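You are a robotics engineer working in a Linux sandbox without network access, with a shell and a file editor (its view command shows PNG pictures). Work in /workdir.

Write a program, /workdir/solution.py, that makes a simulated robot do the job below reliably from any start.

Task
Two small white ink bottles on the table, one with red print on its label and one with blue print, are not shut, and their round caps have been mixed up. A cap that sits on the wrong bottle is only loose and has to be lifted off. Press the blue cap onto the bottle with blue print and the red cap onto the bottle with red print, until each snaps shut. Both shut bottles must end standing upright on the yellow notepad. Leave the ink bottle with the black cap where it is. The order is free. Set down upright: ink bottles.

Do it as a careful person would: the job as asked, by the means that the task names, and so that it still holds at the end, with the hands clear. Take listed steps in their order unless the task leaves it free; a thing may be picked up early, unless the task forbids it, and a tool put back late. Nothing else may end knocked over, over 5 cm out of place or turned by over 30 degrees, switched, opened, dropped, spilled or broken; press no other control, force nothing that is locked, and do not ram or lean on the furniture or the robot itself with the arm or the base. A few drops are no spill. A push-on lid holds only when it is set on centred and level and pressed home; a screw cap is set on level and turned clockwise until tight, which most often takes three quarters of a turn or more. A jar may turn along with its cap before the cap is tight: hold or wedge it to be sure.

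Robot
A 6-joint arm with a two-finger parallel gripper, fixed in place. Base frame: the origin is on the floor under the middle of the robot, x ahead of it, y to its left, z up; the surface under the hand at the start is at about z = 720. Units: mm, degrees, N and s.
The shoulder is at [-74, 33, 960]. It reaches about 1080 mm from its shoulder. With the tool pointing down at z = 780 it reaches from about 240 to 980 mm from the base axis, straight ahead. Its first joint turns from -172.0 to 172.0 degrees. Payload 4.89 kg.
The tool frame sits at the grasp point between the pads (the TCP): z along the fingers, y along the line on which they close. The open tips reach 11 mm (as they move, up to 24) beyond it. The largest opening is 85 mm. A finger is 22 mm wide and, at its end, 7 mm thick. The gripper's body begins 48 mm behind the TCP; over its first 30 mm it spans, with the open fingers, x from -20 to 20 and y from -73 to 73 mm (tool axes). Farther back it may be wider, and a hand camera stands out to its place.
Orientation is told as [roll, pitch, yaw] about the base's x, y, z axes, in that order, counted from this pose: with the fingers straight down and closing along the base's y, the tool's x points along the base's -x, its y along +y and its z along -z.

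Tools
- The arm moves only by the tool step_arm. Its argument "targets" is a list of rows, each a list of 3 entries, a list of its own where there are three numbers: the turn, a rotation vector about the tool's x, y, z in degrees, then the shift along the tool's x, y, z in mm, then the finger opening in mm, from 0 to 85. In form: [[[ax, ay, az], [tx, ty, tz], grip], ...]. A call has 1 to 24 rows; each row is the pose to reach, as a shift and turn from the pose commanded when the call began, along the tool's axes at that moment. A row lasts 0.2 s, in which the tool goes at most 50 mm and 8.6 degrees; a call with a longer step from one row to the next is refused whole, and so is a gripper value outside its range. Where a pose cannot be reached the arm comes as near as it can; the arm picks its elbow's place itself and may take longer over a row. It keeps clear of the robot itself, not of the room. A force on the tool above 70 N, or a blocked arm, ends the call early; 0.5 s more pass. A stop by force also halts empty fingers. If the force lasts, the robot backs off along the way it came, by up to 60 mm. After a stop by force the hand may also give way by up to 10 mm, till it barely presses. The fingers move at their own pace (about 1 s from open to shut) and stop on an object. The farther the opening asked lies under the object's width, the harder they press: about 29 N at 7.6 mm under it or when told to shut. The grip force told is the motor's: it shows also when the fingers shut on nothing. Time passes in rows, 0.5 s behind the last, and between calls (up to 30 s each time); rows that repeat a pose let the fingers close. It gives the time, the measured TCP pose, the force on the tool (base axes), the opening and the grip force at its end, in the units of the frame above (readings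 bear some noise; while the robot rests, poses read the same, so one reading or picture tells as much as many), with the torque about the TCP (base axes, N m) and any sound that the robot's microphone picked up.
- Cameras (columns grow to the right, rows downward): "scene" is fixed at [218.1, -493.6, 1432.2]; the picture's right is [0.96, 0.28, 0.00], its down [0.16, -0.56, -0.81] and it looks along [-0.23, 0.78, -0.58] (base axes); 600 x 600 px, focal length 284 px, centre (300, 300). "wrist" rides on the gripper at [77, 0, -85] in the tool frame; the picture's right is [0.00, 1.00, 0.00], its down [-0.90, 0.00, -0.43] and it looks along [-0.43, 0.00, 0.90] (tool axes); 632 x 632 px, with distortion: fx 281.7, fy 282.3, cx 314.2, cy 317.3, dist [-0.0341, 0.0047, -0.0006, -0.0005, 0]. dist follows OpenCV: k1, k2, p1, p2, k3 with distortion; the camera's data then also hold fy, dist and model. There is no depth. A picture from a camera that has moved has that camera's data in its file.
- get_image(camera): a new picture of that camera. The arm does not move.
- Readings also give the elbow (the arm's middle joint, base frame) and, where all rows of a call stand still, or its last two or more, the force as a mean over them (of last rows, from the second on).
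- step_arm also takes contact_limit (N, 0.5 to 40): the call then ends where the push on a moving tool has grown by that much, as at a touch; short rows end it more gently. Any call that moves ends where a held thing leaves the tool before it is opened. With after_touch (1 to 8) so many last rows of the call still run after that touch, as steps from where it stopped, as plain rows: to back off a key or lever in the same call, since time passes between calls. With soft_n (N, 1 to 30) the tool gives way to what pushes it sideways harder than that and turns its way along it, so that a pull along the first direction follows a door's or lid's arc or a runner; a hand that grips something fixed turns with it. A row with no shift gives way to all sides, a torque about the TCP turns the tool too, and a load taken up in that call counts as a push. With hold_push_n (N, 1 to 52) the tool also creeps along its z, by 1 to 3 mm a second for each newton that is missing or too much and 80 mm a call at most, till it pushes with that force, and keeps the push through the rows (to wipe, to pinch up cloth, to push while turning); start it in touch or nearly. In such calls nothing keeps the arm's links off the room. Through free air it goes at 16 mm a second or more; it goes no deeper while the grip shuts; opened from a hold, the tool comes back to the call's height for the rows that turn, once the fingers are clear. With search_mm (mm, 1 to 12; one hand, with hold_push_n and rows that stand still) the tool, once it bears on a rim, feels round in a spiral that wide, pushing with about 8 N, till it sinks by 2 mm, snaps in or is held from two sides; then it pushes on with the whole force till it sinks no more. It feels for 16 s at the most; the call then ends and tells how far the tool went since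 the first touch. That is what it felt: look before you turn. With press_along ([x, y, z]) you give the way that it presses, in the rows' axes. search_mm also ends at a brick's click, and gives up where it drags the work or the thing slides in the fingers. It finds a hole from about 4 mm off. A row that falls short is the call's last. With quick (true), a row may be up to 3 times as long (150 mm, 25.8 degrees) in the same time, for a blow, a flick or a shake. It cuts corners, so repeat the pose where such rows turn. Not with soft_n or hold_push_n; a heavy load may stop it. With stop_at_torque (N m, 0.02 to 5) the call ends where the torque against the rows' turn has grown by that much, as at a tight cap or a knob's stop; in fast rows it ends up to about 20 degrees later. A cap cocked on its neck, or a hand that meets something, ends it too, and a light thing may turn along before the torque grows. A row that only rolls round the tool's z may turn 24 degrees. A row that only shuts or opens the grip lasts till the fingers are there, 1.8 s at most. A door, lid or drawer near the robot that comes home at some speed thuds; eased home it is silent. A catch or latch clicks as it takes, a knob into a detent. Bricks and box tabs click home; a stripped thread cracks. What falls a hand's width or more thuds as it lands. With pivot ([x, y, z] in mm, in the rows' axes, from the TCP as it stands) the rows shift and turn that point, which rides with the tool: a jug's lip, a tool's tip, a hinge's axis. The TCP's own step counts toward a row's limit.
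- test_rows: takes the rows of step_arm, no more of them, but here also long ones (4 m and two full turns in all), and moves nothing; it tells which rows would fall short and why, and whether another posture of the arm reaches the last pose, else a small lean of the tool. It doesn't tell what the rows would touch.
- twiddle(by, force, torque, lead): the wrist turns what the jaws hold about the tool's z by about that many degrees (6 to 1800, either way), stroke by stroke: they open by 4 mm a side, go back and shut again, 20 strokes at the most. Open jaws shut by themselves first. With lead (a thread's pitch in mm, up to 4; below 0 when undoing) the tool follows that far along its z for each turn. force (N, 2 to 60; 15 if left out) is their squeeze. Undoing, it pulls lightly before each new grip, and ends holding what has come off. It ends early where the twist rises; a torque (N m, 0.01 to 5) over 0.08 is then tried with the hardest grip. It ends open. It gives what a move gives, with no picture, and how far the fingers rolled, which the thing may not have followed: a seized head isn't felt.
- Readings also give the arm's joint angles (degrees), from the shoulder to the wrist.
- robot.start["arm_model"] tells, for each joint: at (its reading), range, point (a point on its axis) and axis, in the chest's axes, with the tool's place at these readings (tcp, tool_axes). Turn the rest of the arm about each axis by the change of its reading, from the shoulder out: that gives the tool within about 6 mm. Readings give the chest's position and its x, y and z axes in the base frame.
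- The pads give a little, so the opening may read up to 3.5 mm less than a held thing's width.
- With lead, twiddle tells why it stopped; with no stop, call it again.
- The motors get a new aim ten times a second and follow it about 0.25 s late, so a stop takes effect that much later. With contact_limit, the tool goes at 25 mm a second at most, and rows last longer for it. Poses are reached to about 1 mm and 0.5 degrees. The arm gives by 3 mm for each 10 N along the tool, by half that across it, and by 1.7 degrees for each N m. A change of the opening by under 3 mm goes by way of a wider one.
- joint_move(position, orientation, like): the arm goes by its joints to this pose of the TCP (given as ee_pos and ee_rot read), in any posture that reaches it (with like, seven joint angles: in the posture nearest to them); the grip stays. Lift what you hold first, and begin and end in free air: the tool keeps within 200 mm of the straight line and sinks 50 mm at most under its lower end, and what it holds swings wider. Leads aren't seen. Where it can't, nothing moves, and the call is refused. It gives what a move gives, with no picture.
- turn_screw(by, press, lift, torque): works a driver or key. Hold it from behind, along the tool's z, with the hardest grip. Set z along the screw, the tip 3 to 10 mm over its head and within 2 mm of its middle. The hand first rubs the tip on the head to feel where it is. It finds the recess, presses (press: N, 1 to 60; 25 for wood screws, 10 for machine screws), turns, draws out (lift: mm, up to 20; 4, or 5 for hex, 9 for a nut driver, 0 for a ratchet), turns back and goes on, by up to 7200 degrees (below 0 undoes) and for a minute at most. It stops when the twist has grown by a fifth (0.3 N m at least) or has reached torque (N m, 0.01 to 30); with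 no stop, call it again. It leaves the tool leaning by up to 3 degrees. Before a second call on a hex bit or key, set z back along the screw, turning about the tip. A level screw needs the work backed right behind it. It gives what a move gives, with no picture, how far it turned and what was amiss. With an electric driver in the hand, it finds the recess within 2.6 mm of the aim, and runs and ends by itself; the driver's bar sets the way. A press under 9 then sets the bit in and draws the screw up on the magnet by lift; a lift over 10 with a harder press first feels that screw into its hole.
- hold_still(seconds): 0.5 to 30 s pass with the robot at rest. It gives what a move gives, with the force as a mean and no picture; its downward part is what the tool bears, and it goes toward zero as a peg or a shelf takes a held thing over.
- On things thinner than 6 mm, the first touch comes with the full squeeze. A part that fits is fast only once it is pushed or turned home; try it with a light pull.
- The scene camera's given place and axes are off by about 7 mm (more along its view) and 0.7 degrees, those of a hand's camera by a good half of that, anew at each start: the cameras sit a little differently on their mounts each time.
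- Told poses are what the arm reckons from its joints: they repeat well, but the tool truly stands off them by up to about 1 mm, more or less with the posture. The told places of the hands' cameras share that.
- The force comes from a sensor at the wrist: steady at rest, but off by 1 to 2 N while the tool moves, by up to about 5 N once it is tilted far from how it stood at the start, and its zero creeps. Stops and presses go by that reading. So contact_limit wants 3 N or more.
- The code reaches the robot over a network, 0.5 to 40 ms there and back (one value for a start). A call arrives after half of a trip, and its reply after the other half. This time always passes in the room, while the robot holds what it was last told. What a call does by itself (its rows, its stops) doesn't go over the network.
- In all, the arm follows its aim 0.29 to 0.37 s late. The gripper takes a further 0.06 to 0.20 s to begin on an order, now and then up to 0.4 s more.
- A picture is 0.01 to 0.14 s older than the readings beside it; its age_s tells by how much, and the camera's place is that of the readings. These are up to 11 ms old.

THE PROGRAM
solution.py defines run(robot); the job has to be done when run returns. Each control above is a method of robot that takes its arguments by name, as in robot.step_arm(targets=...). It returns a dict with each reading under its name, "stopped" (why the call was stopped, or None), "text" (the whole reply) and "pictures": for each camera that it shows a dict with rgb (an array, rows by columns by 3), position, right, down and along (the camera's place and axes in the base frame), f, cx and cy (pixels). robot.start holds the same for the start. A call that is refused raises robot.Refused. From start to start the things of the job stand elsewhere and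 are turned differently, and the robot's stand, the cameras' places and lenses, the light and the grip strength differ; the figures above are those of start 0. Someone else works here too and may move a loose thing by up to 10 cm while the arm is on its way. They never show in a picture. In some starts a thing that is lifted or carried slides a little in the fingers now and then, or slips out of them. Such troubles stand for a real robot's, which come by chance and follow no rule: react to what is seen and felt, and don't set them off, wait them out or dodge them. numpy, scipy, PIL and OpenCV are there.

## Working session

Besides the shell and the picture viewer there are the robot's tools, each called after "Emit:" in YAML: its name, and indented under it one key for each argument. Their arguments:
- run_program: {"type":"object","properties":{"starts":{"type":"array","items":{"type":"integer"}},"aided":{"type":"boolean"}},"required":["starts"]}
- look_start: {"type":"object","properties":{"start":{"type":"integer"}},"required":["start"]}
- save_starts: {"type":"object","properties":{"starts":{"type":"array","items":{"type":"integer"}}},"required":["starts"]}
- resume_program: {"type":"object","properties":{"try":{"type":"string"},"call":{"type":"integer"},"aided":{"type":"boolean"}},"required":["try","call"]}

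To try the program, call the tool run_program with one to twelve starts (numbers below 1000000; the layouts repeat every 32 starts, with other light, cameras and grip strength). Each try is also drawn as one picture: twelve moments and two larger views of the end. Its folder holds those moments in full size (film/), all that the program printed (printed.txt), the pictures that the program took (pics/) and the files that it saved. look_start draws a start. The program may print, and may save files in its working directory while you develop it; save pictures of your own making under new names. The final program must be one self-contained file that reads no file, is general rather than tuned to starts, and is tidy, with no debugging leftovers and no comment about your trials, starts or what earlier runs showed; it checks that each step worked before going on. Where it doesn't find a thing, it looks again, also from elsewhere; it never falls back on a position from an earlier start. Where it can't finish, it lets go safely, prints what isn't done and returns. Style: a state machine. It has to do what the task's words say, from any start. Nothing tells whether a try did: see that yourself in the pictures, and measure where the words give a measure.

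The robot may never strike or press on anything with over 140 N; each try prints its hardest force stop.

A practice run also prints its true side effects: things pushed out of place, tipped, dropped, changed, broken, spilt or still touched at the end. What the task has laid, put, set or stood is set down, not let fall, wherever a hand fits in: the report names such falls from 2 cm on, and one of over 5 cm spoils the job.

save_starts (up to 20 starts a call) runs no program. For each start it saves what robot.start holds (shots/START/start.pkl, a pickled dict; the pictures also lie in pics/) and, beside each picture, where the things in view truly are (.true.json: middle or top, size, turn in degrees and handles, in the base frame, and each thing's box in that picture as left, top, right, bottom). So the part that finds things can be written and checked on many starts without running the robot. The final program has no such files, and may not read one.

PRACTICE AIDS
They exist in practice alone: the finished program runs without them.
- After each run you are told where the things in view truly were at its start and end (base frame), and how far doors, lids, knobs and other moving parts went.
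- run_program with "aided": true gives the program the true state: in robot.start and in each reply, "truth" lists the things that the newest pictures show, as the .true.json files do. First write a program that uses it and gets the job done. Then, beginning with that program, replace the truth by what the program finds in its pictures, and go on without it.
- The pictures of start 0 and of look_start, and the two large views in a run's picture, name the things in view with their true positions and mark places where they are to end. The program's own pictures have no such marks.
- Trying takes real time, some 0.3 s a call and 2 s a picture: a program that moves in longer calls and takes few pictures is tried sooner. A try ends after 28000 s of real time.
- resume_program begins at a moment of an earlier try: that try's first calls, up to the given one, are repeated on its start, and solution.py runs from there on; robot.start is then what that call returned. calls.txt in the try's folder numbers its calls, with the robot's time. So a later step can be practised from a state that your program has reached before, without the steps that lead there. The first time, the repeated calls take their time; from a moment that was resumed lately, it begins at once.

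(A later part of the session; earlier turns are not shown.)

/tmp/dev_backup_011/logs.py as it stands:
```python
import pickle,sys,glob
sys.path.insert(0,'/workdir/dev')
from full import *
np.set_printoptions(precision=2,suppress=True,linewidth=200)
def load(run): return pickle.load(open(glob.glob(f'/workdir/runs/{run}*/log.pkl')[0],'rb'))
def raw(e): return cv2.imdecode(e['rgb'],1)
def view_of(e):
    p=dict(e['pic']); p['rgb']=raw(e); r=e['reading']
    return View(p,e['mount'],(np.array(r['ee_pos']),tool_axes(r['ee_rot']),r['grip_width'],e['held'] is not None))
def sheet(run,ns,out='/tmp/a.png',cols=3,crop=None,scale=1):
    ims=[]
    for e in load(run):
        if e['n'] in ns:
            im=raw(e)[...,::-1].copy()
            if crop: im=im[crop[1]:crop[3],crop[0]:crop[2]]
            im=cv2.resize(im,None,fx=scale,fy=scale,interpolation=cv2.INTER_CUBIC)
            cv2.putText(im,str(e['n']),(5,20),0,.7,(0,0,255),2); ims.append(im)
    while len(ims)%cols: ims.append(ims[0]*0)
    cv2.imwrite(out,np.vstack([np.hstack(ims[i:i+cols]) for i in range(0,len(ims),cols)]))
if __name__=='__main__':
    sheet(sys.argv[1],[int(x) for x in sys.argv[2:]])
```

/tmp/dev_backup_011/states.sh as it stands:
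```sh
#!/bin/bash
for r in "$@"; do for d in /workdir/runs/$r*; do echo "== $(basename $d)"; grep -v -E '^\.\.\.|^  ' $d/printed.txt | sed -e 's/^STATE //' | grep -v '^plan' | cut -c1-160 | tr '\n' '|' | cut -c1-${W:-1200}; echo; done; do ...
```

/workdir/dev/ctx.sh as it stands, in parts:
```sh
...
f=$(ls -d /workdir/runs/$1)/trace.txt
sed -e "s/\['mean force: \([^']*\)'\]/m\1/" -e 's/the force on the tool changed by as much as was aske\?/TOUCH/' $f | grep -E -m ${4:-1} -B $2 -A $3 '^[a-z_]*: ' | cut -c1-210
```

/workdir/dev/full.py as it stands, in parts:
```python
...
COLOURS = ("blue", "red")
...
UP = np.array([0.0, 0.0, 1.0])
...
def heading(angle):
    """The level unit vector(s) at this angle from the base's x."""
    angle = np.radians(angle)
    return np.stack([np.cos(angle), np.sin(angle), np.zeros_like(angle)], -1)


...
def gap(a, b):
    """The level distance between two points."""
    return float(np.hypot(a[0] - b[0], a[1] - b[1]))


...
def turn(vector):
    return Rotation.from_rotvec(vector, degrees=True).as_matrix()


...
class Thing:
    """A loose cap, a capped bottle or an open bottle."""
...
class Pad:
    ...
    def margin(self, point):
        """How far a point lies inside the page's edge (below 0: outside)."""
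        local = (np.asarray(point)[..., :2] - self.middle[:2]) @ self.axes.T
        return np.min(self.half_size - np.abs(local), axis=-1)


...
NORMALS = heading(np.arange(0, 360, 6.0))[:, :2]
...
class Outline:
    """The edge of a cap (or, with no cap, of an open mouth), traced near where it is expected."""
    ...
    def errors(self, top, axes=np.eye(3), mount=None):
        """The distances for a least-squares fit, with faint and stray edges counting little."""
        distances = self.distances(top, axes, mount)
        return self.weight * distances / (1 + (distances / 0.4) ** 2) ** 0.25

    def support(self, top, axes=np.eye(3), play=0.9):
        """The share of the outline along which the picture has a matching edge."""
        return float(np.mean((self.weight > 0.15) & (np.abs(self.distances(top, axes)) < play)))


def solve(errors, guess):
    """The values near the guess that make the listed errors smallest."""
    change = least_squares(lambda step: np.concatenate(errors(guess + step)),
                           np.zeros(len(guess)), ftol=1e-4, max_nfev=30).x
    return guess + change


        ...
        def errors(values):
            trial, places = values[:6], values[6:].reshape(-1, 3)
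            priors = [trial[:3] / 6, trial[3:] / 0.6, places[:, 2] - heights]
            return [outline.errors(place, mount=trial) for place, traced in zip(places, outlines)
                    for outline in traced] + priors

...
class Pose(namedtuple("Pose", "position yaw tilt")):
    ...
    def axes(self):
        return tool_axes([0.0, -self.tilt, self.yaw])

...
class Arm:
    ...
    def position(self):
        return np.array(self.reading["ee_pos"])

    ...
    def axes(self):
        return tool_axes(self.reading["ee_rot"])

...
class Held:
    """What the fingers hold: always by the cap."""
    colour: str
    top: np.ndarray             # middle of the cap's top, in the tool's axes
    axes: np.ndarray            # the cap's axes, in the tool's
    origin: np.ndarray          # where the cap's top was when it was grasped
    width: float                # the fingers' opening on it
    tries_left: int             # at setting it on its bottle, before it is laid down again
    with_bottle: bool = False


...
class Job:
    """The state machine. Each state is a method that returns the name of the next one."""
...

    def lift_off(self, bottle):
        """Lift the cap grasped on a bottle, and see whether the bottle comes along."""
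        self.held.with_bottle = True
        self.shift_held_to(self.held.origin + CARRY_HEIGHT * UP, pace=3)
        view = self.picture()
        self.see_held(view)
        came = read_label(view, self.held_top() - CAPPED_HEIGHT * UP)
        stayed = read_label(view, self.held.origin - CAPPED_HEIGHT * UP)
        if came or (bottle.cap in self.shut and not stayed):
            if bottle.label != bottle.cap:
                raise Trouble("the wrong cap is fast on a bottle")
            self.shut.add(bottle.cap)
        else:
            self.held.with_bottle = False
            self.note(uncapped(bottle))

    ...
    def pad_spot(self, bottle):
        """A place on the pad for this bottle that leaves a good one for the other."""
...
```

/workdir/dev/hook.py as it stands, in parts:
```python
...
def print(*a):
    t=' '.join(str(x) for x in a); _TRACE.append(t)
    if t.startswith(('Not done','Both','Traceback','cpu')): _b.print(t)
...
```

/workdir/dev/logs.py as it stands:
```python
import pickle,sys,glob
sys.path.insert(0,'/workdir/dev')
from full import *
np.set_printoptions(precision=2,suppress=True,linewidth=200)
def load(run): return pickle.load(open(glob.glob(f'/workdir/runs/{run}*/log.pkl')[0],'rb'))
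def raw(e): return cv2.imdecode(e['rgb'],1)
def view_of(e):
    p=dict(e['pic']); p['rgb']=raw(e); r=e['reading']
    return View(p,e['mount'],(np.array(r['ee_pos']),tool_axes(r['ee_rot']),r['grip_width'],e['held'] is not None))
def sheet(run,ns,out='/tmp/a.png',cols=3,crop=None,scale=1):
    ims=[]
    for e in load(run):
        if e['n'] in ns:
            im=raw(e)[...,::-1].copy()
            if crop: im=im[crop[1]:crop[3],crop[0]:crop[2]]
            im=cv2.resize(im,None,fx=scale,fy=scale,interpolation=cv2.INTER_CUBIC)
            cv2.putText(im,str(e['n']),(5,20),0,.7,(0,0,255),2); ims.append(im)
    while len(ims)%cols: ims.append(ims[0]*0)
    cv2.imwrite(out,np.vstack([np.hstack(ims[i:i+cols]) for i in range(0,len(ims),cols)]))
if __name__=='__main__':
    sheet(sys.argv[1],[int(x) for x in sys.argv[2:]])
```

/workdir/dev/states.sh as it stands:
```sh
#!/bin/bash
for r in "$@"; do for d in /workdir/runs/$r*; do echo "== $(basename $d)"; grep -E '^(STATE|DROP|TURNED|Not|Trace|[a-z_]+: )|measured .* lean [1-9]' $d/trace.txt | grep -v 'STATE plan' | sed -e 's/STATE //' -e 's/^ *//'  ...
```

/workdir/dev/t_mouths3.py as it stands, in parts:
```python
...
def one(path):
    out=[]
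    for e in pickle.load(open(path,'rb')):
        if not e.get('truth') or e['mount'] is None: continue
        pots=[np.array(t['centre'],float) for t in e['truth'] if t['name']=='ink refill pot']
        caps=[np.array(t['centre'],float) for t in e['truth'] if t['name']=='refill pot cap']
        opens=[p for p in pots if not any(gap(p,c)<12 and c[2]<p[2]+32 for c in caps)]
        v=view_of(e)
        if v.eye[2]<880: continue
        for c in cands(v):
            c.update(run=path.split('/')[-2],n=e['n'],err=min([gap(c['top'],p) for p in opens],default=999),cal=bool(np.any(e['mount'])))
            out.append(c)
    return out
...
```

```bash
cd /workdir && dev/states.sh 019_start17; grep -n "pad (" runs/019_start24/trace.txt | head -4; awk '/STATE set_cap/{p=1} /STATE press_cap|STATE recover/{p=0} p' runs/019_start17/trace.txt | sed -e "s/\['mean force: \([^']*\)'\]/m\1/" -e 's/the force on the tool changed by as much as was aske\?/TOUCH/' | cut -c1-200 | head -75
```

```text
== 019_start17
survey|calibrate|take_cap blue|set_cap blue|set_cap: the cap doesn't go over the neck|recover blue|survey blue|set_cap blue|set_cap: the cap doesn't go over the neck|recover blue|survey blue|set_cap blue|set_cap: the cap doesn't go over the neck|recover blue|survey blue|park_cap blue|take_cap blue|set_cap blue|press_cap blue|take_cap red|set_cap red|press_cap red|take_bottle blue|carry_bottle blue|take_bottle red|carry_bottle red|verify red|

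23:     pad (array([1017.94,  395.77,  728.  ]), array([182.62, 141.43]), 53.47114562988281)
147:     pad (array([1021.09,  400.33,  728.  ]), array([188.4, 145.2]), 53.13010025024415)
160:     pad (array([1019.95,  400.  ,  728.  ]), array([185.6, 144. ]), 53.13010025024415)
166:     pad (array([1020.73,  400.34,  728.  ]), array([188.4, 145.2]), 53.13010025024415)
STATE set_cap blue
  #57 70.9 p[250.7, 741.1, 822.1] r[0.0, 0.0, 75.4] f[-0.1, -0.1, -0.4] g31.2/21 m[-0.13, -0.13, -0.27] TRUE cap in hand [ 0.02 -0.32 18.1 ] tilt 0
  #58 72.4 p[283.9, 704.3, 823.1] r[0.3, 3.4, 76.4] f[-0.3, 0.3, 0.1] g31.2/21 m[-0.02, -0.18, 0.15] TRUE cap in hand [ 0.16 -0.5  18.14] tilt 3
  #60 picture
  #61 75.7 p[187.6, 728.6, 822.9] r[0.3, 3.4, 76.4] f[0.6, 0.0, 0.1] g31.2/22 m[0.03, -0.03, 0.11] TRUE cap in hand [ 0.63  0.11 17.97] tilt 3
  #63 picture
     measured None [226.71 679.84 778.12] lean 0 to 0
     held [-0.45 -0.98 11.8 ] True
  #64 78.6 p[225.1, 679.7, 857.8] r[-0.3, 3.1, 75.8] f[-0.6, 0.1, -0.3] g31.2/22 m[-0.15, -0.23, -0.03] TRUE cap in hand [-0.26  0.02 17.81] tilt 3
  #66 picture
     held [-0.77 -1.   12.04] True
  #67 82.7 p[225.2, 680.0, 806.8] r[-0.3, 3.1, 75.8] f[0.0, -0.1, 0.3] g31.2/22 m[-0.19, 0.0, 0.49] TRUE cap in hand [ 0.05  0.04 17.83] tilt 3
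  #68 84.0 p[225.2, 680.1, 806.0] r[-0.3, 3.1, 75.8] f[-0.1, 0.1, 0.4] g31.2/22 m[-0.11, -0.11, 0.45] TRUE cap in hand [ 0.14  0.02 18.03] tilt 3
  #69 85.3 p[225.3, 679.8, 806.9] r[-0.3, 3.1, 75.8] f[-0.2, -0.1, 0.2] g31.2/22 m[-0.13, -0.15, 0.31] TRUE cap in hand [-0.12  0.19 17.92] tilt 3
  #70 86.6 p[226.0, 680.7, 805.8] r[-0.3, 3.1, 75.8] f[-0.1, -0.3, 0.2] g31.2/22 m[-0.11, -0.23, 0.15] TRUE cap in hand [-0.28 -0.08 17.81] tilt 3
  #71 88.7 p[226.0, 680.9, 801.5] r[-0.3, 3.1, 75.8] f[0.1, -0.5, 0.5] g31.2/22 ['stopped in row 8: TOUCH'] TRUE cap in hand [-0.13 -0.12 18.52] tilt 3
  #72 90.2 p[225.9, 680.8, 804.9] r[-0.3, 3.1, 75.8] f[0.1, -0.2, -0.4] g31.2/21 m[0.03, -0.11, -0.29] TRUE cap in hand [-0.22 -0.2  17.92] tilt 3
  #73 91.5 p[225.5, 680.1, 806.8] r[-0.3, 3.1, 75.8] f[0.2, 0.1, -0.3] g31.2/22 m[-0.03, 0.04, -0.27] TRUE cap in hand [ 0.22  0.31 17.84] tilt 3
  #74 93.9 p[225.4, 680.1, 801.3] r[-0.3, 3.1, 75.8] f[-0.3, 0.1, 0.5] g31.2/22 ['stopped in row 9: TOUCH'] TRUE cap in hand [ 0.17  0.21 18.34] tilt 3
  #75 95.4 p[225.4, 679.8, 805.7] r[-0.3, 3.1, 75.8] f[-0.2, -0.1, 0.0] g31.2/22 m[-0.07, -0.19, -0.14] TRUE cap in hand [-0.08  0.28 17.72] tilt 3
  #76 96.7 p[226.3, 679.1, 806.6] r[-0.3, 3.1, 75.8] f[-0.6, -0.3, -0.2] g31.2/22 m[-0.46, -0.29, -0.22] TRUE cap in hand [ 0.19  0.11 17.64] tilt 3
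  #77 98.0 p[226.2, 680.2, 805.9] r[-0.3, 3.1, 75.8] f[0.1, -0.3, -0.1] g31.2/21 m[-0.03, -0.19, 0.07] TRUE cap in hand [ 0.24 -0.01 17.94] tilt 3
  #78 99.3 p[226.4, 680.1, 806.9] r[-0.3, 3.1, 75.8] f[-0.1, -0.1, -0.1] g31.2/22 m[0.06, -0.07, -0.01] TRUE cap in hand [ 0.19  0.21 17.94] tilt 3
  #79 100.6 p[225.6, 679.3, 805.8] r[-0.3, 3.1, 75.8] f[-0.2, 0.0, 0.1] g31.2/22 m[-0.09, -0.03, -0.02] TRUE cap in hand [ 0.2  -0.61 17.84] tilt 3
  #80 102.7 p[225.8, 679.7, 801.5] r[-0.3, 3.1, 75.8] f[-0.3, 0.0, 1.0] g31.2/22 ['stopped in row 8: TOUCH'] TRUE cap in hand [ 0.6  -0.51 18.56] tilt 3
  #81 104.2 p[225.7, 679.7, 805.0] r[-0.3, 3.1, 75.8] f[-0.3, 0.1, 0.3] g31.2/21 m[-0.31, -0.13, 0.08] TRUE cap in hand [ 0.6  -0.61 18.06] tilt 3
  #82 105.5 p[226.4, 680.4, 807.0] r[-0.3, 3.1, 75.8] f[-0.4, 0.1, -0.2] g31.2/22 m[-0.34, -0.1, -0.19] TRUE cap in hand [ 0.48  0.14 18.05] tilt 3
  #83 107.9 p[226.4, 680.4, 801.4] r[-0.3, 3.1, 75.8] f[-0.3, -0.1, 0.9] g31.2/22 ['stopped in row 9: TOUCH'] TRUE cap in hand [ 0.46  0.14 18.45] tilt 3
  #84 109.4 p[226.4, 680.3, 805.8] r[-0.3, 3.1, 75.8] f[0.0, 0.1, 0.0] g31.2/22 m[0.06, -0.06, -0.09] TRUE cap in hand [ 0.39  0.16 17.85] tilt 3
  #85 110.7 p[225.7, 679.5, 806.5] r[-0.3, 3.1, 75.8] f[0.3, 0.3, -0.1] g31.2/22 m[0.08, 0.16, -0.11] TRUE cap in hand [ 0.43 -0.57 17.55] tilt 3
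  #86 112.0 p[224.9, 679.9, 805.5] r[-0.3, 3.1, 75.8] f[-0.1, 0.0, 0.1] g31.2/22 m[-0.05, 0.25, 0.14] TRUE cap in hand [-0.15 -0.22 18.52] tilt 3
  #87 113.3 p[224.9, 678.9, 807.3] r[-0.3, 3.1, 75.8] f[-0.1, 0.3, 0.2] g31.2/22 m[-0.01, 0.24, 0.12] TRUE cap in hand [-0.14 -0.22 18.32] tilt 3
  #88 114.6 p[224.9, 678.8, 805.2] r[-0.3, 3.1, 75.8] f[-0.3, 0.3, 0.1] g31.2/22 m[-0.22, 0.19, 0.2] TRUE cap in hand [-0.23 -0.2  18.22] tilt 3
  #89 116.6 p[225.2, 679.2, 801.4] r[-0.3, 3.1, 75.8] f[-0.6, -0.2, 1.0] g31.2/22 ['stopped in row 7: TOUCH'] TRUE cap in hand [ 0.22 -0.   18.44] tilt 3
  #90 118.1 p[225.2, 679.1, 805.1] r[-0.3, 3.1, 75.8] f[0.1, 0.0, -0.3] g31.2/22 m[-0.09, 0.09, -0.08] TRUE cap in hand [ 0.13  0.02 18.13] tilt 3
  #91 119.4 p[225.2, 681.1, 806.8] r[-0.3, 3.1, 75.8] f[-0.2, -0.2, -0.2] g31.2/22 m[0.0, -0.09, -0.21] TRUE cap in hand [ 0.15  0.02 17.83] tilt 3
  #92 120.7 p[225.1, 681.0, 805.7] r[-0.3, 3.1, 75.8] f[-0.1, 0.2, 0.0] g31.2/21 m[0.02, 0.02, -0.08] TRUE cap in hand [ 0.04 -0.06 17.73] tilt 3
  #93 122.8 p[225.4, 681.4, 801.1] r[-0.3, 3.1, 75.8] f[-0.1, 0.0, 0.8] g31.2/22 ['stopped in row 8: TOUCH'] TRUE cap in hand [ 0.47  0.14 18.15] tilt 3
  #94 124.3 p[225.5, 681.2, 805.9] r[-0.3, 3.1, 75.8] f[-0.2, 0.0, -0.1] g31.2/21 m[-0.11, 0.04, -0.11] TRUE cap in hand [ 0.32  0.28 17.94] tilt 3
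  #95 125.5 p[224.9, 680.2, 806.7] r[-0.3, 3.1, 75.8] f[-0.3, 0.1, 0.1] g31.2/22 m[-0.26, 0.23, -0.07] TRUE cap in hand [ 0.18 -0.3  17.74] tilt 3
  #96 128.0 p[225.0, 680.6, 801.5] r[-0.3, 3.1, 75.8] f[-0.5, -0.1, 1.3] g31.2/22 ['stopped in row 9: TOUCH'] TRUE cap in hand [ 0.55 -0.3  18.56] tilt 3
  #97 129.4 p[224.9, 680.3, 804.9] r[-0.3, 3.1, 75.8] f[-0.2, -0.1, -0.5] g31.2/22 m[-0.18, -0.03, -0.32] TRUE cap in hand [ 0.27 -0.32 17.94] tilt 3
  #98 130.7 p[227.2, 680.0, 807.0] r[-0.3, 3.1, 75.8] f[-0.4, -0.2, -0.1] g31.2/22 m[-0.35, -0.19, -0.11] TRUE cap in hand [ 0.04  0.04 18.03] tilt 3
  #99 132.0 p[226.7, 679.4, 805.8] r[-0.3, 3.1, 75.8] f[-0.3, -0.3, 0.1] g31.2/22 m[-0.29, -0.18, 0.04] TRUE cap in hand [ 0.32 -0.54 17.85] tilt 3
  #100 134.1 p[226.7, 679.5, 801.7] r[-0.3, 3.1, 75.8] f[-0.3, -0.5, 1.3] g31.2/22 ['stopped in row 8: TOUCH'] TRUE cap in hand [ 0.37 -0.56 18.75] tilt 3
  #101 135.6 p[226.8, 679.5, 804.8] r[-0.3, 3.1, 75.8] f[-0.2, 0.0, 0.0] g31.2/22 m[-0.23, -0.1, 0.07] TRUE cap in hand [ 0.44 -0.47 17.85] tilt 3
  #102 136.9 p[224.7, 679.7, 806.8] r[-0.3, 3.1, 75.8] f[0.2, -0.2, -0.3] g31.2/22 m[0.07, -0.33, -0.13] TRUE cap in hand [-0.36 -0.37 17.81] tilt 3
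  #103 139.2 p[224.7, 680.0, 801.5] r[-0.3, 3.1, 75.8] f[-0.6, -0.3, 1.2] g31.2/22 ['stopped in row 9: TOUCH'] TRUE cap in hand [-0.11 -0.44 18.52] tilt 3
  #104 140.7 p[224.7, 680.1, 805.1] r[-0.3, 3.1, 75.8] f[-0.3, -0.2, -0.2] g31.2/22 m[-0.31, -0.13, -0.08] TRUE cap in hand [ 0.01 -0.47 18.13] tilt 3
set_cap: the cap doesn't go over the neck
STATE set_cap blue
  #122 167.8 p[283.8, 703.8, 822.6] r[0.1, 3.5, 75.9] f[-0.5, -0.3, 0.1] g31.2/22 m[-0.47, -0.61, -0.04] TRUE cap in hand [-0.17  0.55 18.63] tilt 4
  #124 picture
  #125 170.9 p[186.6, 728.3, 822.5] r[0.1, 3.5, 75.9] f[0.0, -0.5, 0.2] g31.2/22 m[-0.21, -0.3, 0.28] TRUE cap in hand [ 0.27  0.23 18.55] tilt 4
  #127 picture
     measured None [226.99 680.16 777.8 ] lean 0 to 0
     held [-0.76 -0.88 11.65] True
  #128 173.8 p[226.3, 680.5, 857.4] r[-0.3, 3.5, 76.4] f[-0.6, 0.2, 0.0] g31.2/22 m[-0.39, -0.23, 0.22] TRUE cap in hand [ 0.4   0.04 18.46] tilt 4
  #130 picture
     held [-0.79 -0.84 11.78] True
  #131 177.9 p[226.3, 680.8, 806.5] r[-0.3, 3.5, 76.4] f[-0.1, -0.3, 0.7] g31.2/22 m[-0.04, -0.27, 0.53] TRUE cap in hand [ 0.69 -0.03 18.58] tilt 4
  #132 179.2 p[225.7, 679.7, 805.4] r[-0.3, 3.5, 76.4] f[0.0, 0.0, 0.4] g31.2/22 m[-0.16, -0.03, 0.45] TRUE cap in hand [-0.51 -0.36 18.41] tilt 4
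  #133 180.5 p[226.3, 680.5, 806.3] r[-0.3, 3.5, 76.4] f[-0.1, -0.2, 0.4] g31.2/22 m[-0.17, -0.16, 0.28] TRUE cap in hand [ 0.41  0.04 18.36] tilt 4
  #134 182.7 p[226.3, 681.0, 801.5] r[-0.3, 3.5, 76.4] f[-0.3, -0.3, 1.0] g31.2/22 ['stopped in row 8: TOUCH'] TRUE cap in hand [-0.09  0.15 18.53] tilt 4
  #135 184.2 p[225.8, 681.3, 805.0] r[-0.3, 3.5, 76.4] f[-0.3, -0.5, -0.2] g31.2/22 m[-0.13, -0.58, -0.09] TRUE cap in hand [ 0.35  0.57 18.05] tilt 4
  #136 185.5 p[225.7, 680.0, 806.1] r[-0.3, 3.5, 76.4] f[-0.7, -0.4, 0.1] g31.2/22 m[-0.43, -0.3, 0.09] TRUE cap in hand [-0.21 -0.43 18.12] tilt 4
  #137 186.8 p[225.8, 680.0, 804.8] r[-0.3, 3.5, 76.4] f[-0.2, -0.1, 0.1] g31.2/22 m[-0.33, -0.12, 0.23] TRUE cap in hand [-0.16 -0.34 17.83] tilt 4
  #138 188.7 p[226.0, 680.3, 801.6] r[-0.3, 3.5, 76.4] f[-0.6, -0.3, 0.9] g31.2/22 ['stopped in row 7: TOUCH'] TRUE cap in hand [ 0.13 -0.21 18.64] tilt 4
  #139 190.2 p[225.8, 680.0, 805.2] r[-0.3, 3.5, 76.4] f[-0.2, -0.4, -0.3] g31.2/22 m[-0.09, -0.44, -0.18] TRUE cap in hand [-0.19 -0.33 18.22] tilt 4
  #140 191.5 p[227.2, 680.2, 806.1] r[-0.3, 3.5, 76.4] f[-0.6, -0.4, -0.3] g31.2/22 m[-0.46, -0.37, -0.2] TRUE cap in hand [ 0.11  0.01 18.14] tilt 4
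  #141 192.8 p[227.4, 680.1, 805.1] r[-0.3, 3.5, 76.4] f[-0.2, -0.1, 0.0] g31.2/22 m[-0.31, -0.11, 0.0] TRUE cap in hand [ 0.06  0.23 18.14] tilt 4
  #142 194.1 p[226.0, 680.0, 806.0] r[-0.3, 3.5, 76.4] f[-0.5, -0.5, 0.0] g31.2/22 m[-0.34, -0.27, 0.09] TRUE cap in hand [-0.13 -0.14 18.03] tilt 4
  #143 195.4 p[226.8, 680.2, 805.2] r[-0.3, 3.5, 76.4] f[-0.4, -0.3, -0.2] g31.2/22 m[-0.31, -0.28, 0.04] TRUE cap in hand [ 0.01 -0.38 18.24] tilt 4
  #144 197.3 p[227.0, 680.3, 801.6] r[-0.3, 3.5, 76.4] f[-0.8, -0.3, 0.7] g31.2/22 ['stopped in row 7: TOUCH'] TRUE cap in hand [ 0.13 -0.21 18.64] tilt 4
  #145 198.8 p[226.8, 680.2, 805.1] r[-0.3, 3.5, 76.4] f[-0.1, -0.4, 0.0] g31.2/21 m[-0.1, -0.39, 0.2] TRUE cap in hand [ 0.01 -0.38 18.14] tilt 4
```

```bash
cd /workdir && sed -n '/STATE calibrate/,/STATE set_cap/p' runs/019_start17/trace.txt | sed -n '20,60p' | sed -e "s/\['mean force: \([^']*\)'\]/m\1/" | cut -c1-200; cd dev; python3 - <<'EOF'
from logs import *
sheet('019_start17',[52,56,63,66],cols=4,crop=(240,290,400,430),scale=3)
EOF
```

```text
  #34 45.6 p[248.0, 729.3, 933.7] r[0.1, -0.2, 75.6] f[-0.3, -0.1, -0.1] g85.2/0 m[-0.18, -0.04, -0.09]
  #36 picture
     saw [('blue', 'B', 'red', [251.0, 741.7, 778.5]), ('red', '-', None, [351.1, 771.0, 733.4]), (None, 'B', 'blue', [227.2, 681.5, 776.0])]
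     mount [-0.63 -1.54 -1.78 -0.17  0.16  0.24]
STATE plan None
STATE take_cap blue
  #37 49.1 p[220.3, 653.8, 902.5] r[0.1, -19.7, 76.0] f[-0.3, 0.4, 0.1] g85.2/0 m[-0.76, 0.13, 0.49]
  #39 picture
     saw [('blue', 'B', 'red', [250.6, 741.0, 778.5]), ('red', '-', None, [350.9, 770.2, 733.4]), (None, 'B', 'blue', [226.7, 680.4, 776.0])]
  #40 52.0 p[243.3, 712.9, 905.2] r[-0.1, -20.1, 76.0] f[-0.6, 0.3, -0.2] g85.2/0 m[-0.4, 0.91, -0.01]
  #42 picture
     saw [('blue', 'B', 'red', [250.5, 741.1, 778.5]), ('red', '-', None, [350.9, 770.2, 733.4]), (None, 'B', 'blue', [226.5, 680.4, 776.0]), ('black', 'B', None, [461.7, 751.3, 778.5])]
  #43 55.2 p[308.7, 768.8, 823.7] r[-0.1, 0.0, 75.4] f[-0.5, 0.2, 0.2] g52.5/0 m[-0.06, 0.23, 0.01]
  #45 picture
  #46 58.1 p[213.8, 794.6, 823.7] r[-0.1, 0.0, 75.4] f[0.2, 0.1, 0.2] g52.5/0 m[-0.42, 0.32, 0.23]
  #48 picture
     measured blue [250.59 740.94 779.23] lean 0 to 0
  #49 60.8 p[249.8, 740.8, 818.8] r[0.0, 0.0, 75.4] f[0.0, 0.5, 0.2] g52.5/0 m[-0.06, -0.03, 0.09]
  #50 63.1 p[250.7, 741.0, 789.6] r[0.0, 0.0, 75.4] f[-0.2, 0.3, 0.5] g52.5/0 
  #52 picture
  #53 65.7 p[250.7, 741.1, 789.7] r[0.0, 0.0, 75.4] f[-0.3, 0.2, 0.5] g31.2/22 m[-0.33, 0.18, 0.51]
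     grasped [ 0.18  0.06 10.47]
  #54 68.2 p[250.8, 741.0, 808.1] r[0.0, 0.0, 75.4] f[-0.3, 0.1, -0.3] g31.2/21 m[-0.21, 0.03, -0.42] TRUE cap in hand [-0.05 -0.19 18.1 ] tilt 0
  #56 picture
     held [ 0.01 -0.88 11.1 ] True
STATE plan blue
STATE set_cap blue
```

View /tmp/a.png

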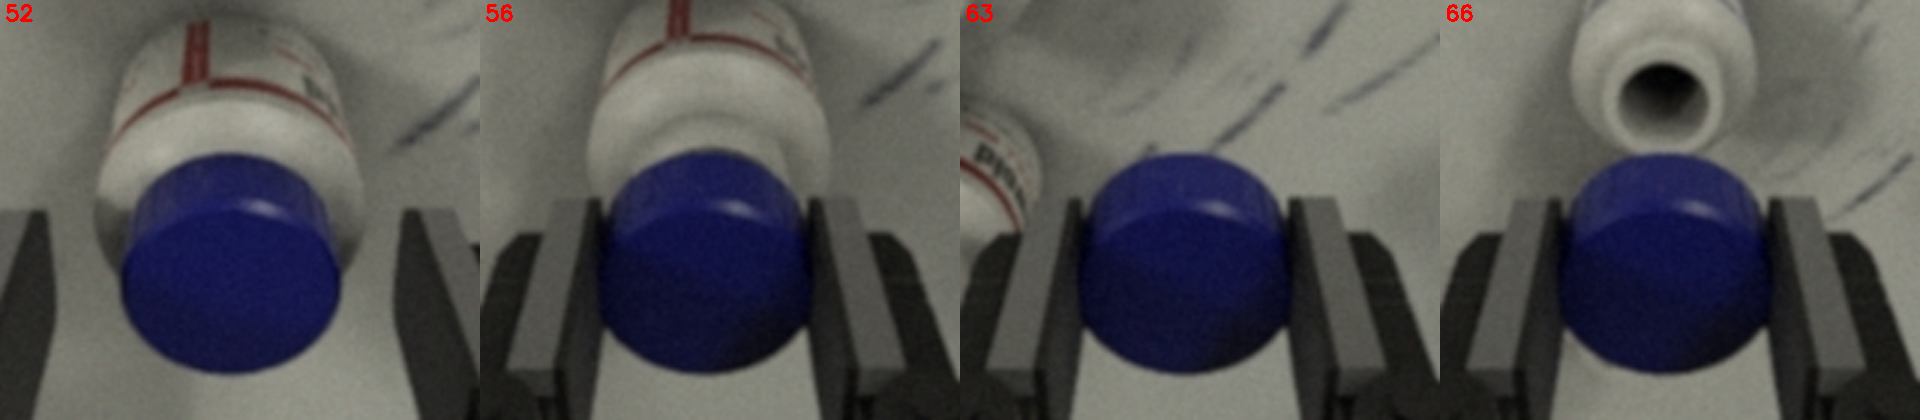

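```bash
cd /workdir/dev && cat > t_twist.py <<'EOF'
import glob,pickle
from logs import *
from multiprocessing import Pool
def one(path):
    out=[]
    for e in pickle.load(open(path,'rb')):
        h=e['held']
        if not h or not e.get('truth'): continue
        v=view_of(e); position,axes=v.hand[:2]
        caps=[t for t in e['truth'] if t['name']=='refill pot cap' and np.linalg.norm(np.subtract(t['centre'],position))<35]
        if not caps: continue
        t=caps[0]
        if t['tilt']>25: continue
        before=np.append(h['top'],0.0)
        pitch=e['reading']['ee_rot'][1]; yaw=e['reading']['ee_rot'][2]
        # start from level
        base=axes.T
        def placed(values): return position+axes@values[:3], axes@turn([0,values[3],0])@base
        def fit(values,turn_play):
            for search in (9.0,4.0,2.0,1.5):
                top,cap_axes=placed(values)
                o=Outline(v,h['colour'],top,search,cap_axes); o.weight*=np.abs(NORMALS[:,1])>0.5
                values=solve(lambda trial:[o.errors(*placed(trial)),(trial-before)/[30,3,30,turn_play]],values)
            return values,o.support(*placed(values)),float(np.sum(o.errors(*placed(values))**2))
        a,s,c=fit(before,30.0); b,s0,c0=fit(np.append(a[:3],0),0.01)
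        true=axes.T@(np.array(t['centre'])-position)
        out.append(dict(run=path.split('/')[-2],n=e['n'],twist=a[3],true=t['tilt'],sup=s,gain=c0-c,z=position[2],pitch=pitch,wb=h['with_bottle'],colour=h['colour'],err=(axes.T@(position+axes@b[:3]-UP*6.7-np.array(t['centre']))),keys=list(t)))
    return out
if __name__=='__main__':
    R=sum(Pool(2).map(one,sorted(glob.glob('/workdir/runs/01[0-9]*/log.pkl'))),[])
    pickle.dump(R,open('/tmp/twist.pkl','wb')); print(len(R),R[0]['keys'])
    for name,sel in (('lift_off',lambda r:r['wb']),('measure',lambda r:not r['wb'] and r['z']<845),('over',lambda r:not r['wb'] and 845<=r['z']<900)):
        for col in COLOURS:
            x=[r['twist'] for r in R if sel(r) and r['true']==0 and r['colour']==col]
            print(name,col,len(x),np.percentile(x,[0,2,10,50,90,98,100]))
    for r in R:
        if not r['wb'] and r['z']<900 and (r['true']>1 or abs(r['twist'])>2.2): print(r['run'],r['n'],r['colour'],'twist %.1f true %d sup %.2f gain %.1f z %.0f pitch %.1f'%(r['twist'],r['true'],r['sup'],r['gain'],r['z'],r['pitch']))
EOF
time python3 t_twist.py | tail -70
```

```text
532 ['name', 'centre', 'size', 'yaw', 'tilt', 'foot_top_z']
lift_off blue 98 [-24.49  -6.46  -3.65  -1.36  -0.59  -0.22  -0.17]
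lift_off red 76 [-30.87  -4.89  -1.74  -1.23  -0.56  -0.15   0.37]
measure blue 60 [-1.99 -1.92 -1.62 -1.17 -0.86 -0.6   0.1 ]
measure red 84 [-1.88 -1.84 -1.46 -1.05 -0.74 -0.53 -0.1 ]
over blue 30 [-1.95 -1.86 -1.55 -1.07 -0.62 -0.52 -0.49]
over red 40 [-2.17 -1.99 -1.84 -1.29 -0.85 -0.67 -0.56]
010_start3 45 blue twist -20.4 true 20 sup 0.67 gain 5.5 z 872 pitch -19.8
013_start32 54 blue twist 3.3 true 5 sup 0.67 gain 1.0 z 823 pitch 4.6
013_start32 57 blue twist 3.2 true 5 sup 0.67 gain 1.0 z 823 pitch 4.7
013_start33 57 blue twist 1.7 true 3 sup 0.67 gain 0.4 z 822 pitch 3.1
013_start33 61 blue twist 2.0 true 3 sup 0.67 gain 0.5 z 823 pitch 3.2
013_start34 54 blue twist 3.3 true 5 sup 0.67 gain 1.3 z 824 pitch 4.6
013_start34 57 blue twist 3.4 true 5 sup 0.67 gain 1.3 z 824 pitch 4.6
014_start41 51 blue twist 2.5 true 4 sup 0.67 gain 0.9 z 822 pitch 3.7
014_start41 54 blue twist 2.6 true 4 sup 0.67 gain 1.0 z 824 pitch 3.7
014_start41 57 blue twist 2.4 true 4 sup 0.67 gain 0.8 z 856 pitch 3.7
014_start47 54 blue twist 3.1 true 4 sup 0.67 gain 1.2 z 822 pitch 3.6
014_start47 58 blue twist 3.0 true 4 sup 0.67 gain 1.1 z 823 pitch 3.6
015_start35 67 blue twist -20.7 true 20 sup 0.67 gain 4.0 z 873 pitch -19.7
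015_start38 54 blue twist 4.1 true 6 sup 0.67 gain 1.6 z 824 pitch 5.6
015_start38 57 blue twist 4.1 true 6 sup 0.67 gain 1.6 z 822 pitch 5.6
015_start38 60 blue twist -0.0 true 2 sup 0.67 gain -0.0 z 856 pitch 1.8
015_start39 54 blue twist 4.4 true 6 sup 0.67 gain 2.4 z 823 pitch 5.7
015_start39 57 blue twist 4.3 true 6 sup 0.67 gain 2.3 z 823 pitch 5.7
015_start39 60 blue twist 0.4 true 2 sup 0.67 gain 0.0 z 857 pitch 1.7
015_start40 57 blue twist 2.8 true 5 sup 0.67 gain 1.0 z 823 pitch 4.5
015_start40 60 blue twist 2.9 true 5 sup 0.67 gain 1.0 z 823 pitch 4.5
015_start40 63 blue twist 2.4 true 4 sup 0.65 gain 0.5 z 858 pitch 4.0
015_start42 60 blue twist 2.9 true 4 sup 0.58 gain 0.7 z 823 pitch 4.1
015_start42 63 blue twist 3.1 true 4 sup 0.67 gain 0.9 z 823 pitch 4.3
015_start43 54 blue twist -2.2 true 1 sup 0.67 gain 0.8 z 822 pitch -0.2
015_start64 117 red twist -21.5 true 20 sup 0.67 gain 4.2 z 872 pitch -20.0
015_start65 54 blue twist 1.8 true 3 sup 0.67 gain 0.5 z 823 pitch 2.8
015_start65 57 blue twist 1.8 true 3 sup 0.67 gain 0.6 z 823 pitch 2.8
015_start65 60 blue twist 1.6 true 3 sup 0.67 gain 0.4 z 856 pitch 2.8
015_start67 54 blue twist 2.2 true 3 sup 0.67 gain 0.6 z 822 pitch 3.2
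015_start67 57 blue twist 2.9 true 3 sup 0.65 gain 0.6 z 823 pitch 3.2
015_start67 60 blue twist 1.9 true 3 sup 0.67 gain 0.4 z 858 pitch 3.1
016_start68 57 blue twist 2.6 true 4 sup 0.67 gain 0.9 z 823 pitch 4.1
016_start68 60 blue twist 2.9 true 4 sup 0.67 gain 1.2 z 823 pitch 4.1
016_start68 63 blue twist 2.7 true 4 sup 0.67 gain 1.0 z 859 pitch 4.1
019_start17 60 blue twist 2.5 true 3 sup 0.67 gain 0.9 z 823 pitch 3.4
019_start17 63 blue twist 3.0 true 3 sup 0.67 gain 1.1 z 823 pitch 3.4
019_start17 66 blue twist 1.8 true 3 sup 0.67 gain 0.4 z 858 pitch 3.1
019_start17 118 blue twist -20.4 true 20 sup 0.67 gain 4.0 z 872 pitch -20.1
019_start17 121 blue twist -20.3 true 20 sup 0.67 gain 4.3 z 872 pitch -20.1
019_start17 124 blue twist 2.9 true 4 sup 0.67 gain 1.0 z 823 pitch 3.5
019_start17 127 blue twist 2.9 true 4 sup 0.67 gain 1.0 z 822 pitch 3.5
019_start17 130 blue twist 2.0 true 4 sup 0.67 gain 0.4 z 857 pitch 3.5
019_start17 190 blue twist -20.6 true 20 sup 0.67 gain 3.8 z 872 pitch -20.3
019_start17 193 blue twist -20.3 true 20 sup 0.67 gain 4.2 z 872 pitch -19.9
019_start17 196 blue twist 2.7 true 4 sup 0.67 gain 0.9 z 824 pitch 3.5
019_start17 199 blue twist 2.8 true 4 sup 0.67 gain 1.0 z 823 pitch 3.5
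019_start17 202 blue twist 1.8 true 3 sup 0.65 gain 0.4 z 858 pitch 2.9
019_start17 262 blue twist -20.2 true 20 sup 0.67 gain 3.5 z 871 pitch -20.0
019_start17 265 blue twist -21.0 true 20 sup 0.67 gain 4.0 z 872 pitch -20.4
real	0m13.007s
user	0m22.760s
sys	0m1.355s
```

```bash
cd /workdir/dev && sed -n 48,54p ../runs/016_start69/trace.txt | cut -c1-200; python3 - <<'EOF'
import pickle,json,glob
from full import *
np.set_printoptions(precision=1,suppress=True,linewidth=200)
print([ (r['n'],round(r['twist'],1),r['true']) for r in pickle.load(open('/tmp/twist.pkl','rb')) if r['run']=='016_start69'])
for s in (17,21,23,24):
    out=[]
    for f in sorted(glob.glob(f'/workdir/runs/017_start{s}/pics/*_wrist.json'))[:46]:
        j=json.load(open(f)); t=np.degrees(np.arccos(-j['along'][2]))-25.5
        if j['position'][2]<960: out.append('%s:%.1f'%(f[-14:-11],t))
    print(s,' '.join(out))
class R: Refused=Exception
r=R(); r.start=pickle.load(open('/workdir/shots/24/start.pkl','rb'))
j=Job(r)
j.pad=Pad(np.array([1021.,400.3,728]),np.array([188.4,145.2])/2,heading(np.array([53.13,143.13]))[:,:2],True,1)
b=Thing(np.array([660,379,778.5]),'blue',True,'blue'); j.things=[b,Thing(np.array([739,314,778.5]),'red',True,'red'),Thing(np.array([894,173,778.5]),'black',True)]
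s=j.pad_spot(b); print(s,gap(s,j.arm.shoulder),j.pad.margin(s))
EOF
```

```text
  #44 54.3 p[250.2, 758.6, 790.6] r[-0.1, -12.3, 76.1] f[-0.1, 0.2, 1.0] g31.3/23 ['mean force: [-0.19, 0.42, 1.19]']
     grasped [ 0.98  0.84 12.37]
  #45 56.8 p[250.3, 758.4, 808.8] r[-0.1, -12.3, 76.1] f[0.1, 0.5, 0.9] g31.3/22 ['mean force: [0.0, 0.36, 0.96]'] TRUE cap in hand [ 1.61  0.95 18.89] tilt 0
  #47 picture
     held [ 2.4   0.31 14.29] True
STATE plan blue
STATE set_cap blue
[(47, np.float64(-14.4), 0), (51, np.float64(13.9), 15), (78, np.float64(-0.6), 0), (81, np.float64(-0.7), 0), (84, np.float64(-0.8), 0), (111, np.float64(-1.2), 0), (114, np.float64(-0.8), 0), (117, np.float64(-1.9), 0), (148, np.float64(-1.4), 0)]
17 010:19.7 021:19.8 025:9.7 028:-0.1 032:-0.1 035:20.1 039:9.9 046:19.9 050:20.4 053:0.0 057:0.0 062:0.0 067:0.1 071:-0.1 075:-0.1 078:-0.1 141:20.2 144:19.6 147:0.4 151:0.4 155:0.4 162:0.2 166:0.3 169:0.3 183:20.0 186:6.1 190:6.1 194:6.1 198:6.1 204:6.0 214:20.0 217:12.3 220:12.3 225:12.3 229:12.3 235:12.3
21 011:20.0 014:20.0 018:10.1 022:0.0 025:0.0 029:19.9 033:10.0 040:19.9 043:19.9 047:0.0 050:0.1 055:0.0 060:0.0 065:-5.2 069:-5.2 072:-2.0 135:20.0 138:-1.6 142:-1.6 145:-1.6 158:20.1 161:20.1 165:0.2 168:-0.2 173:-0.2 180:-0.6 183:-0.6 186:-0.2 205:20.1 209:0.2 212:0.2 216:0.2 221:0.2 224:0.3 234:20.1 237:6.1 240:6.1 245:6.1
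23 010:20.1 014:19.7 018:10.1 021:-0.1 025:-0.1 028:19.6 032:10.1 039:19.8 043:19.9 046:0.0 050:0.0 055:0.0 060:0.0 064:-3.6 068:-3.6 071:-3.6 133:19.6 136:-3.3 139:-3.3 143:-3.8 192:19.8 195:19.8 198:-0.1 202:-0.1 206:-0.1 213:-0.2 216:-0.2 219:-0.2 231:20.0 235:0.0 238:0.0 242:0.0 246:0.0 250:-0.2 259:19.8 263:0.0 266:0.1 270:0.1
24 010:20.1 028:20.4 032:10.1 035:-0.0 039:-0.0 042:19.7 046:9.9 053:19.9 057:20.1 060:0.1 064:0.1 069:0.1 074:0.1 078:-3.2 082:-3.2 085:-3.3 156:20.2 170:-3.4 173:-3.4 177:-3.0 238:19.9 251:-3.4 254:-3.4 258:-3.2 314:20.1
[1025.   412.3  786.5] 1049.3885483847596 68.6
```

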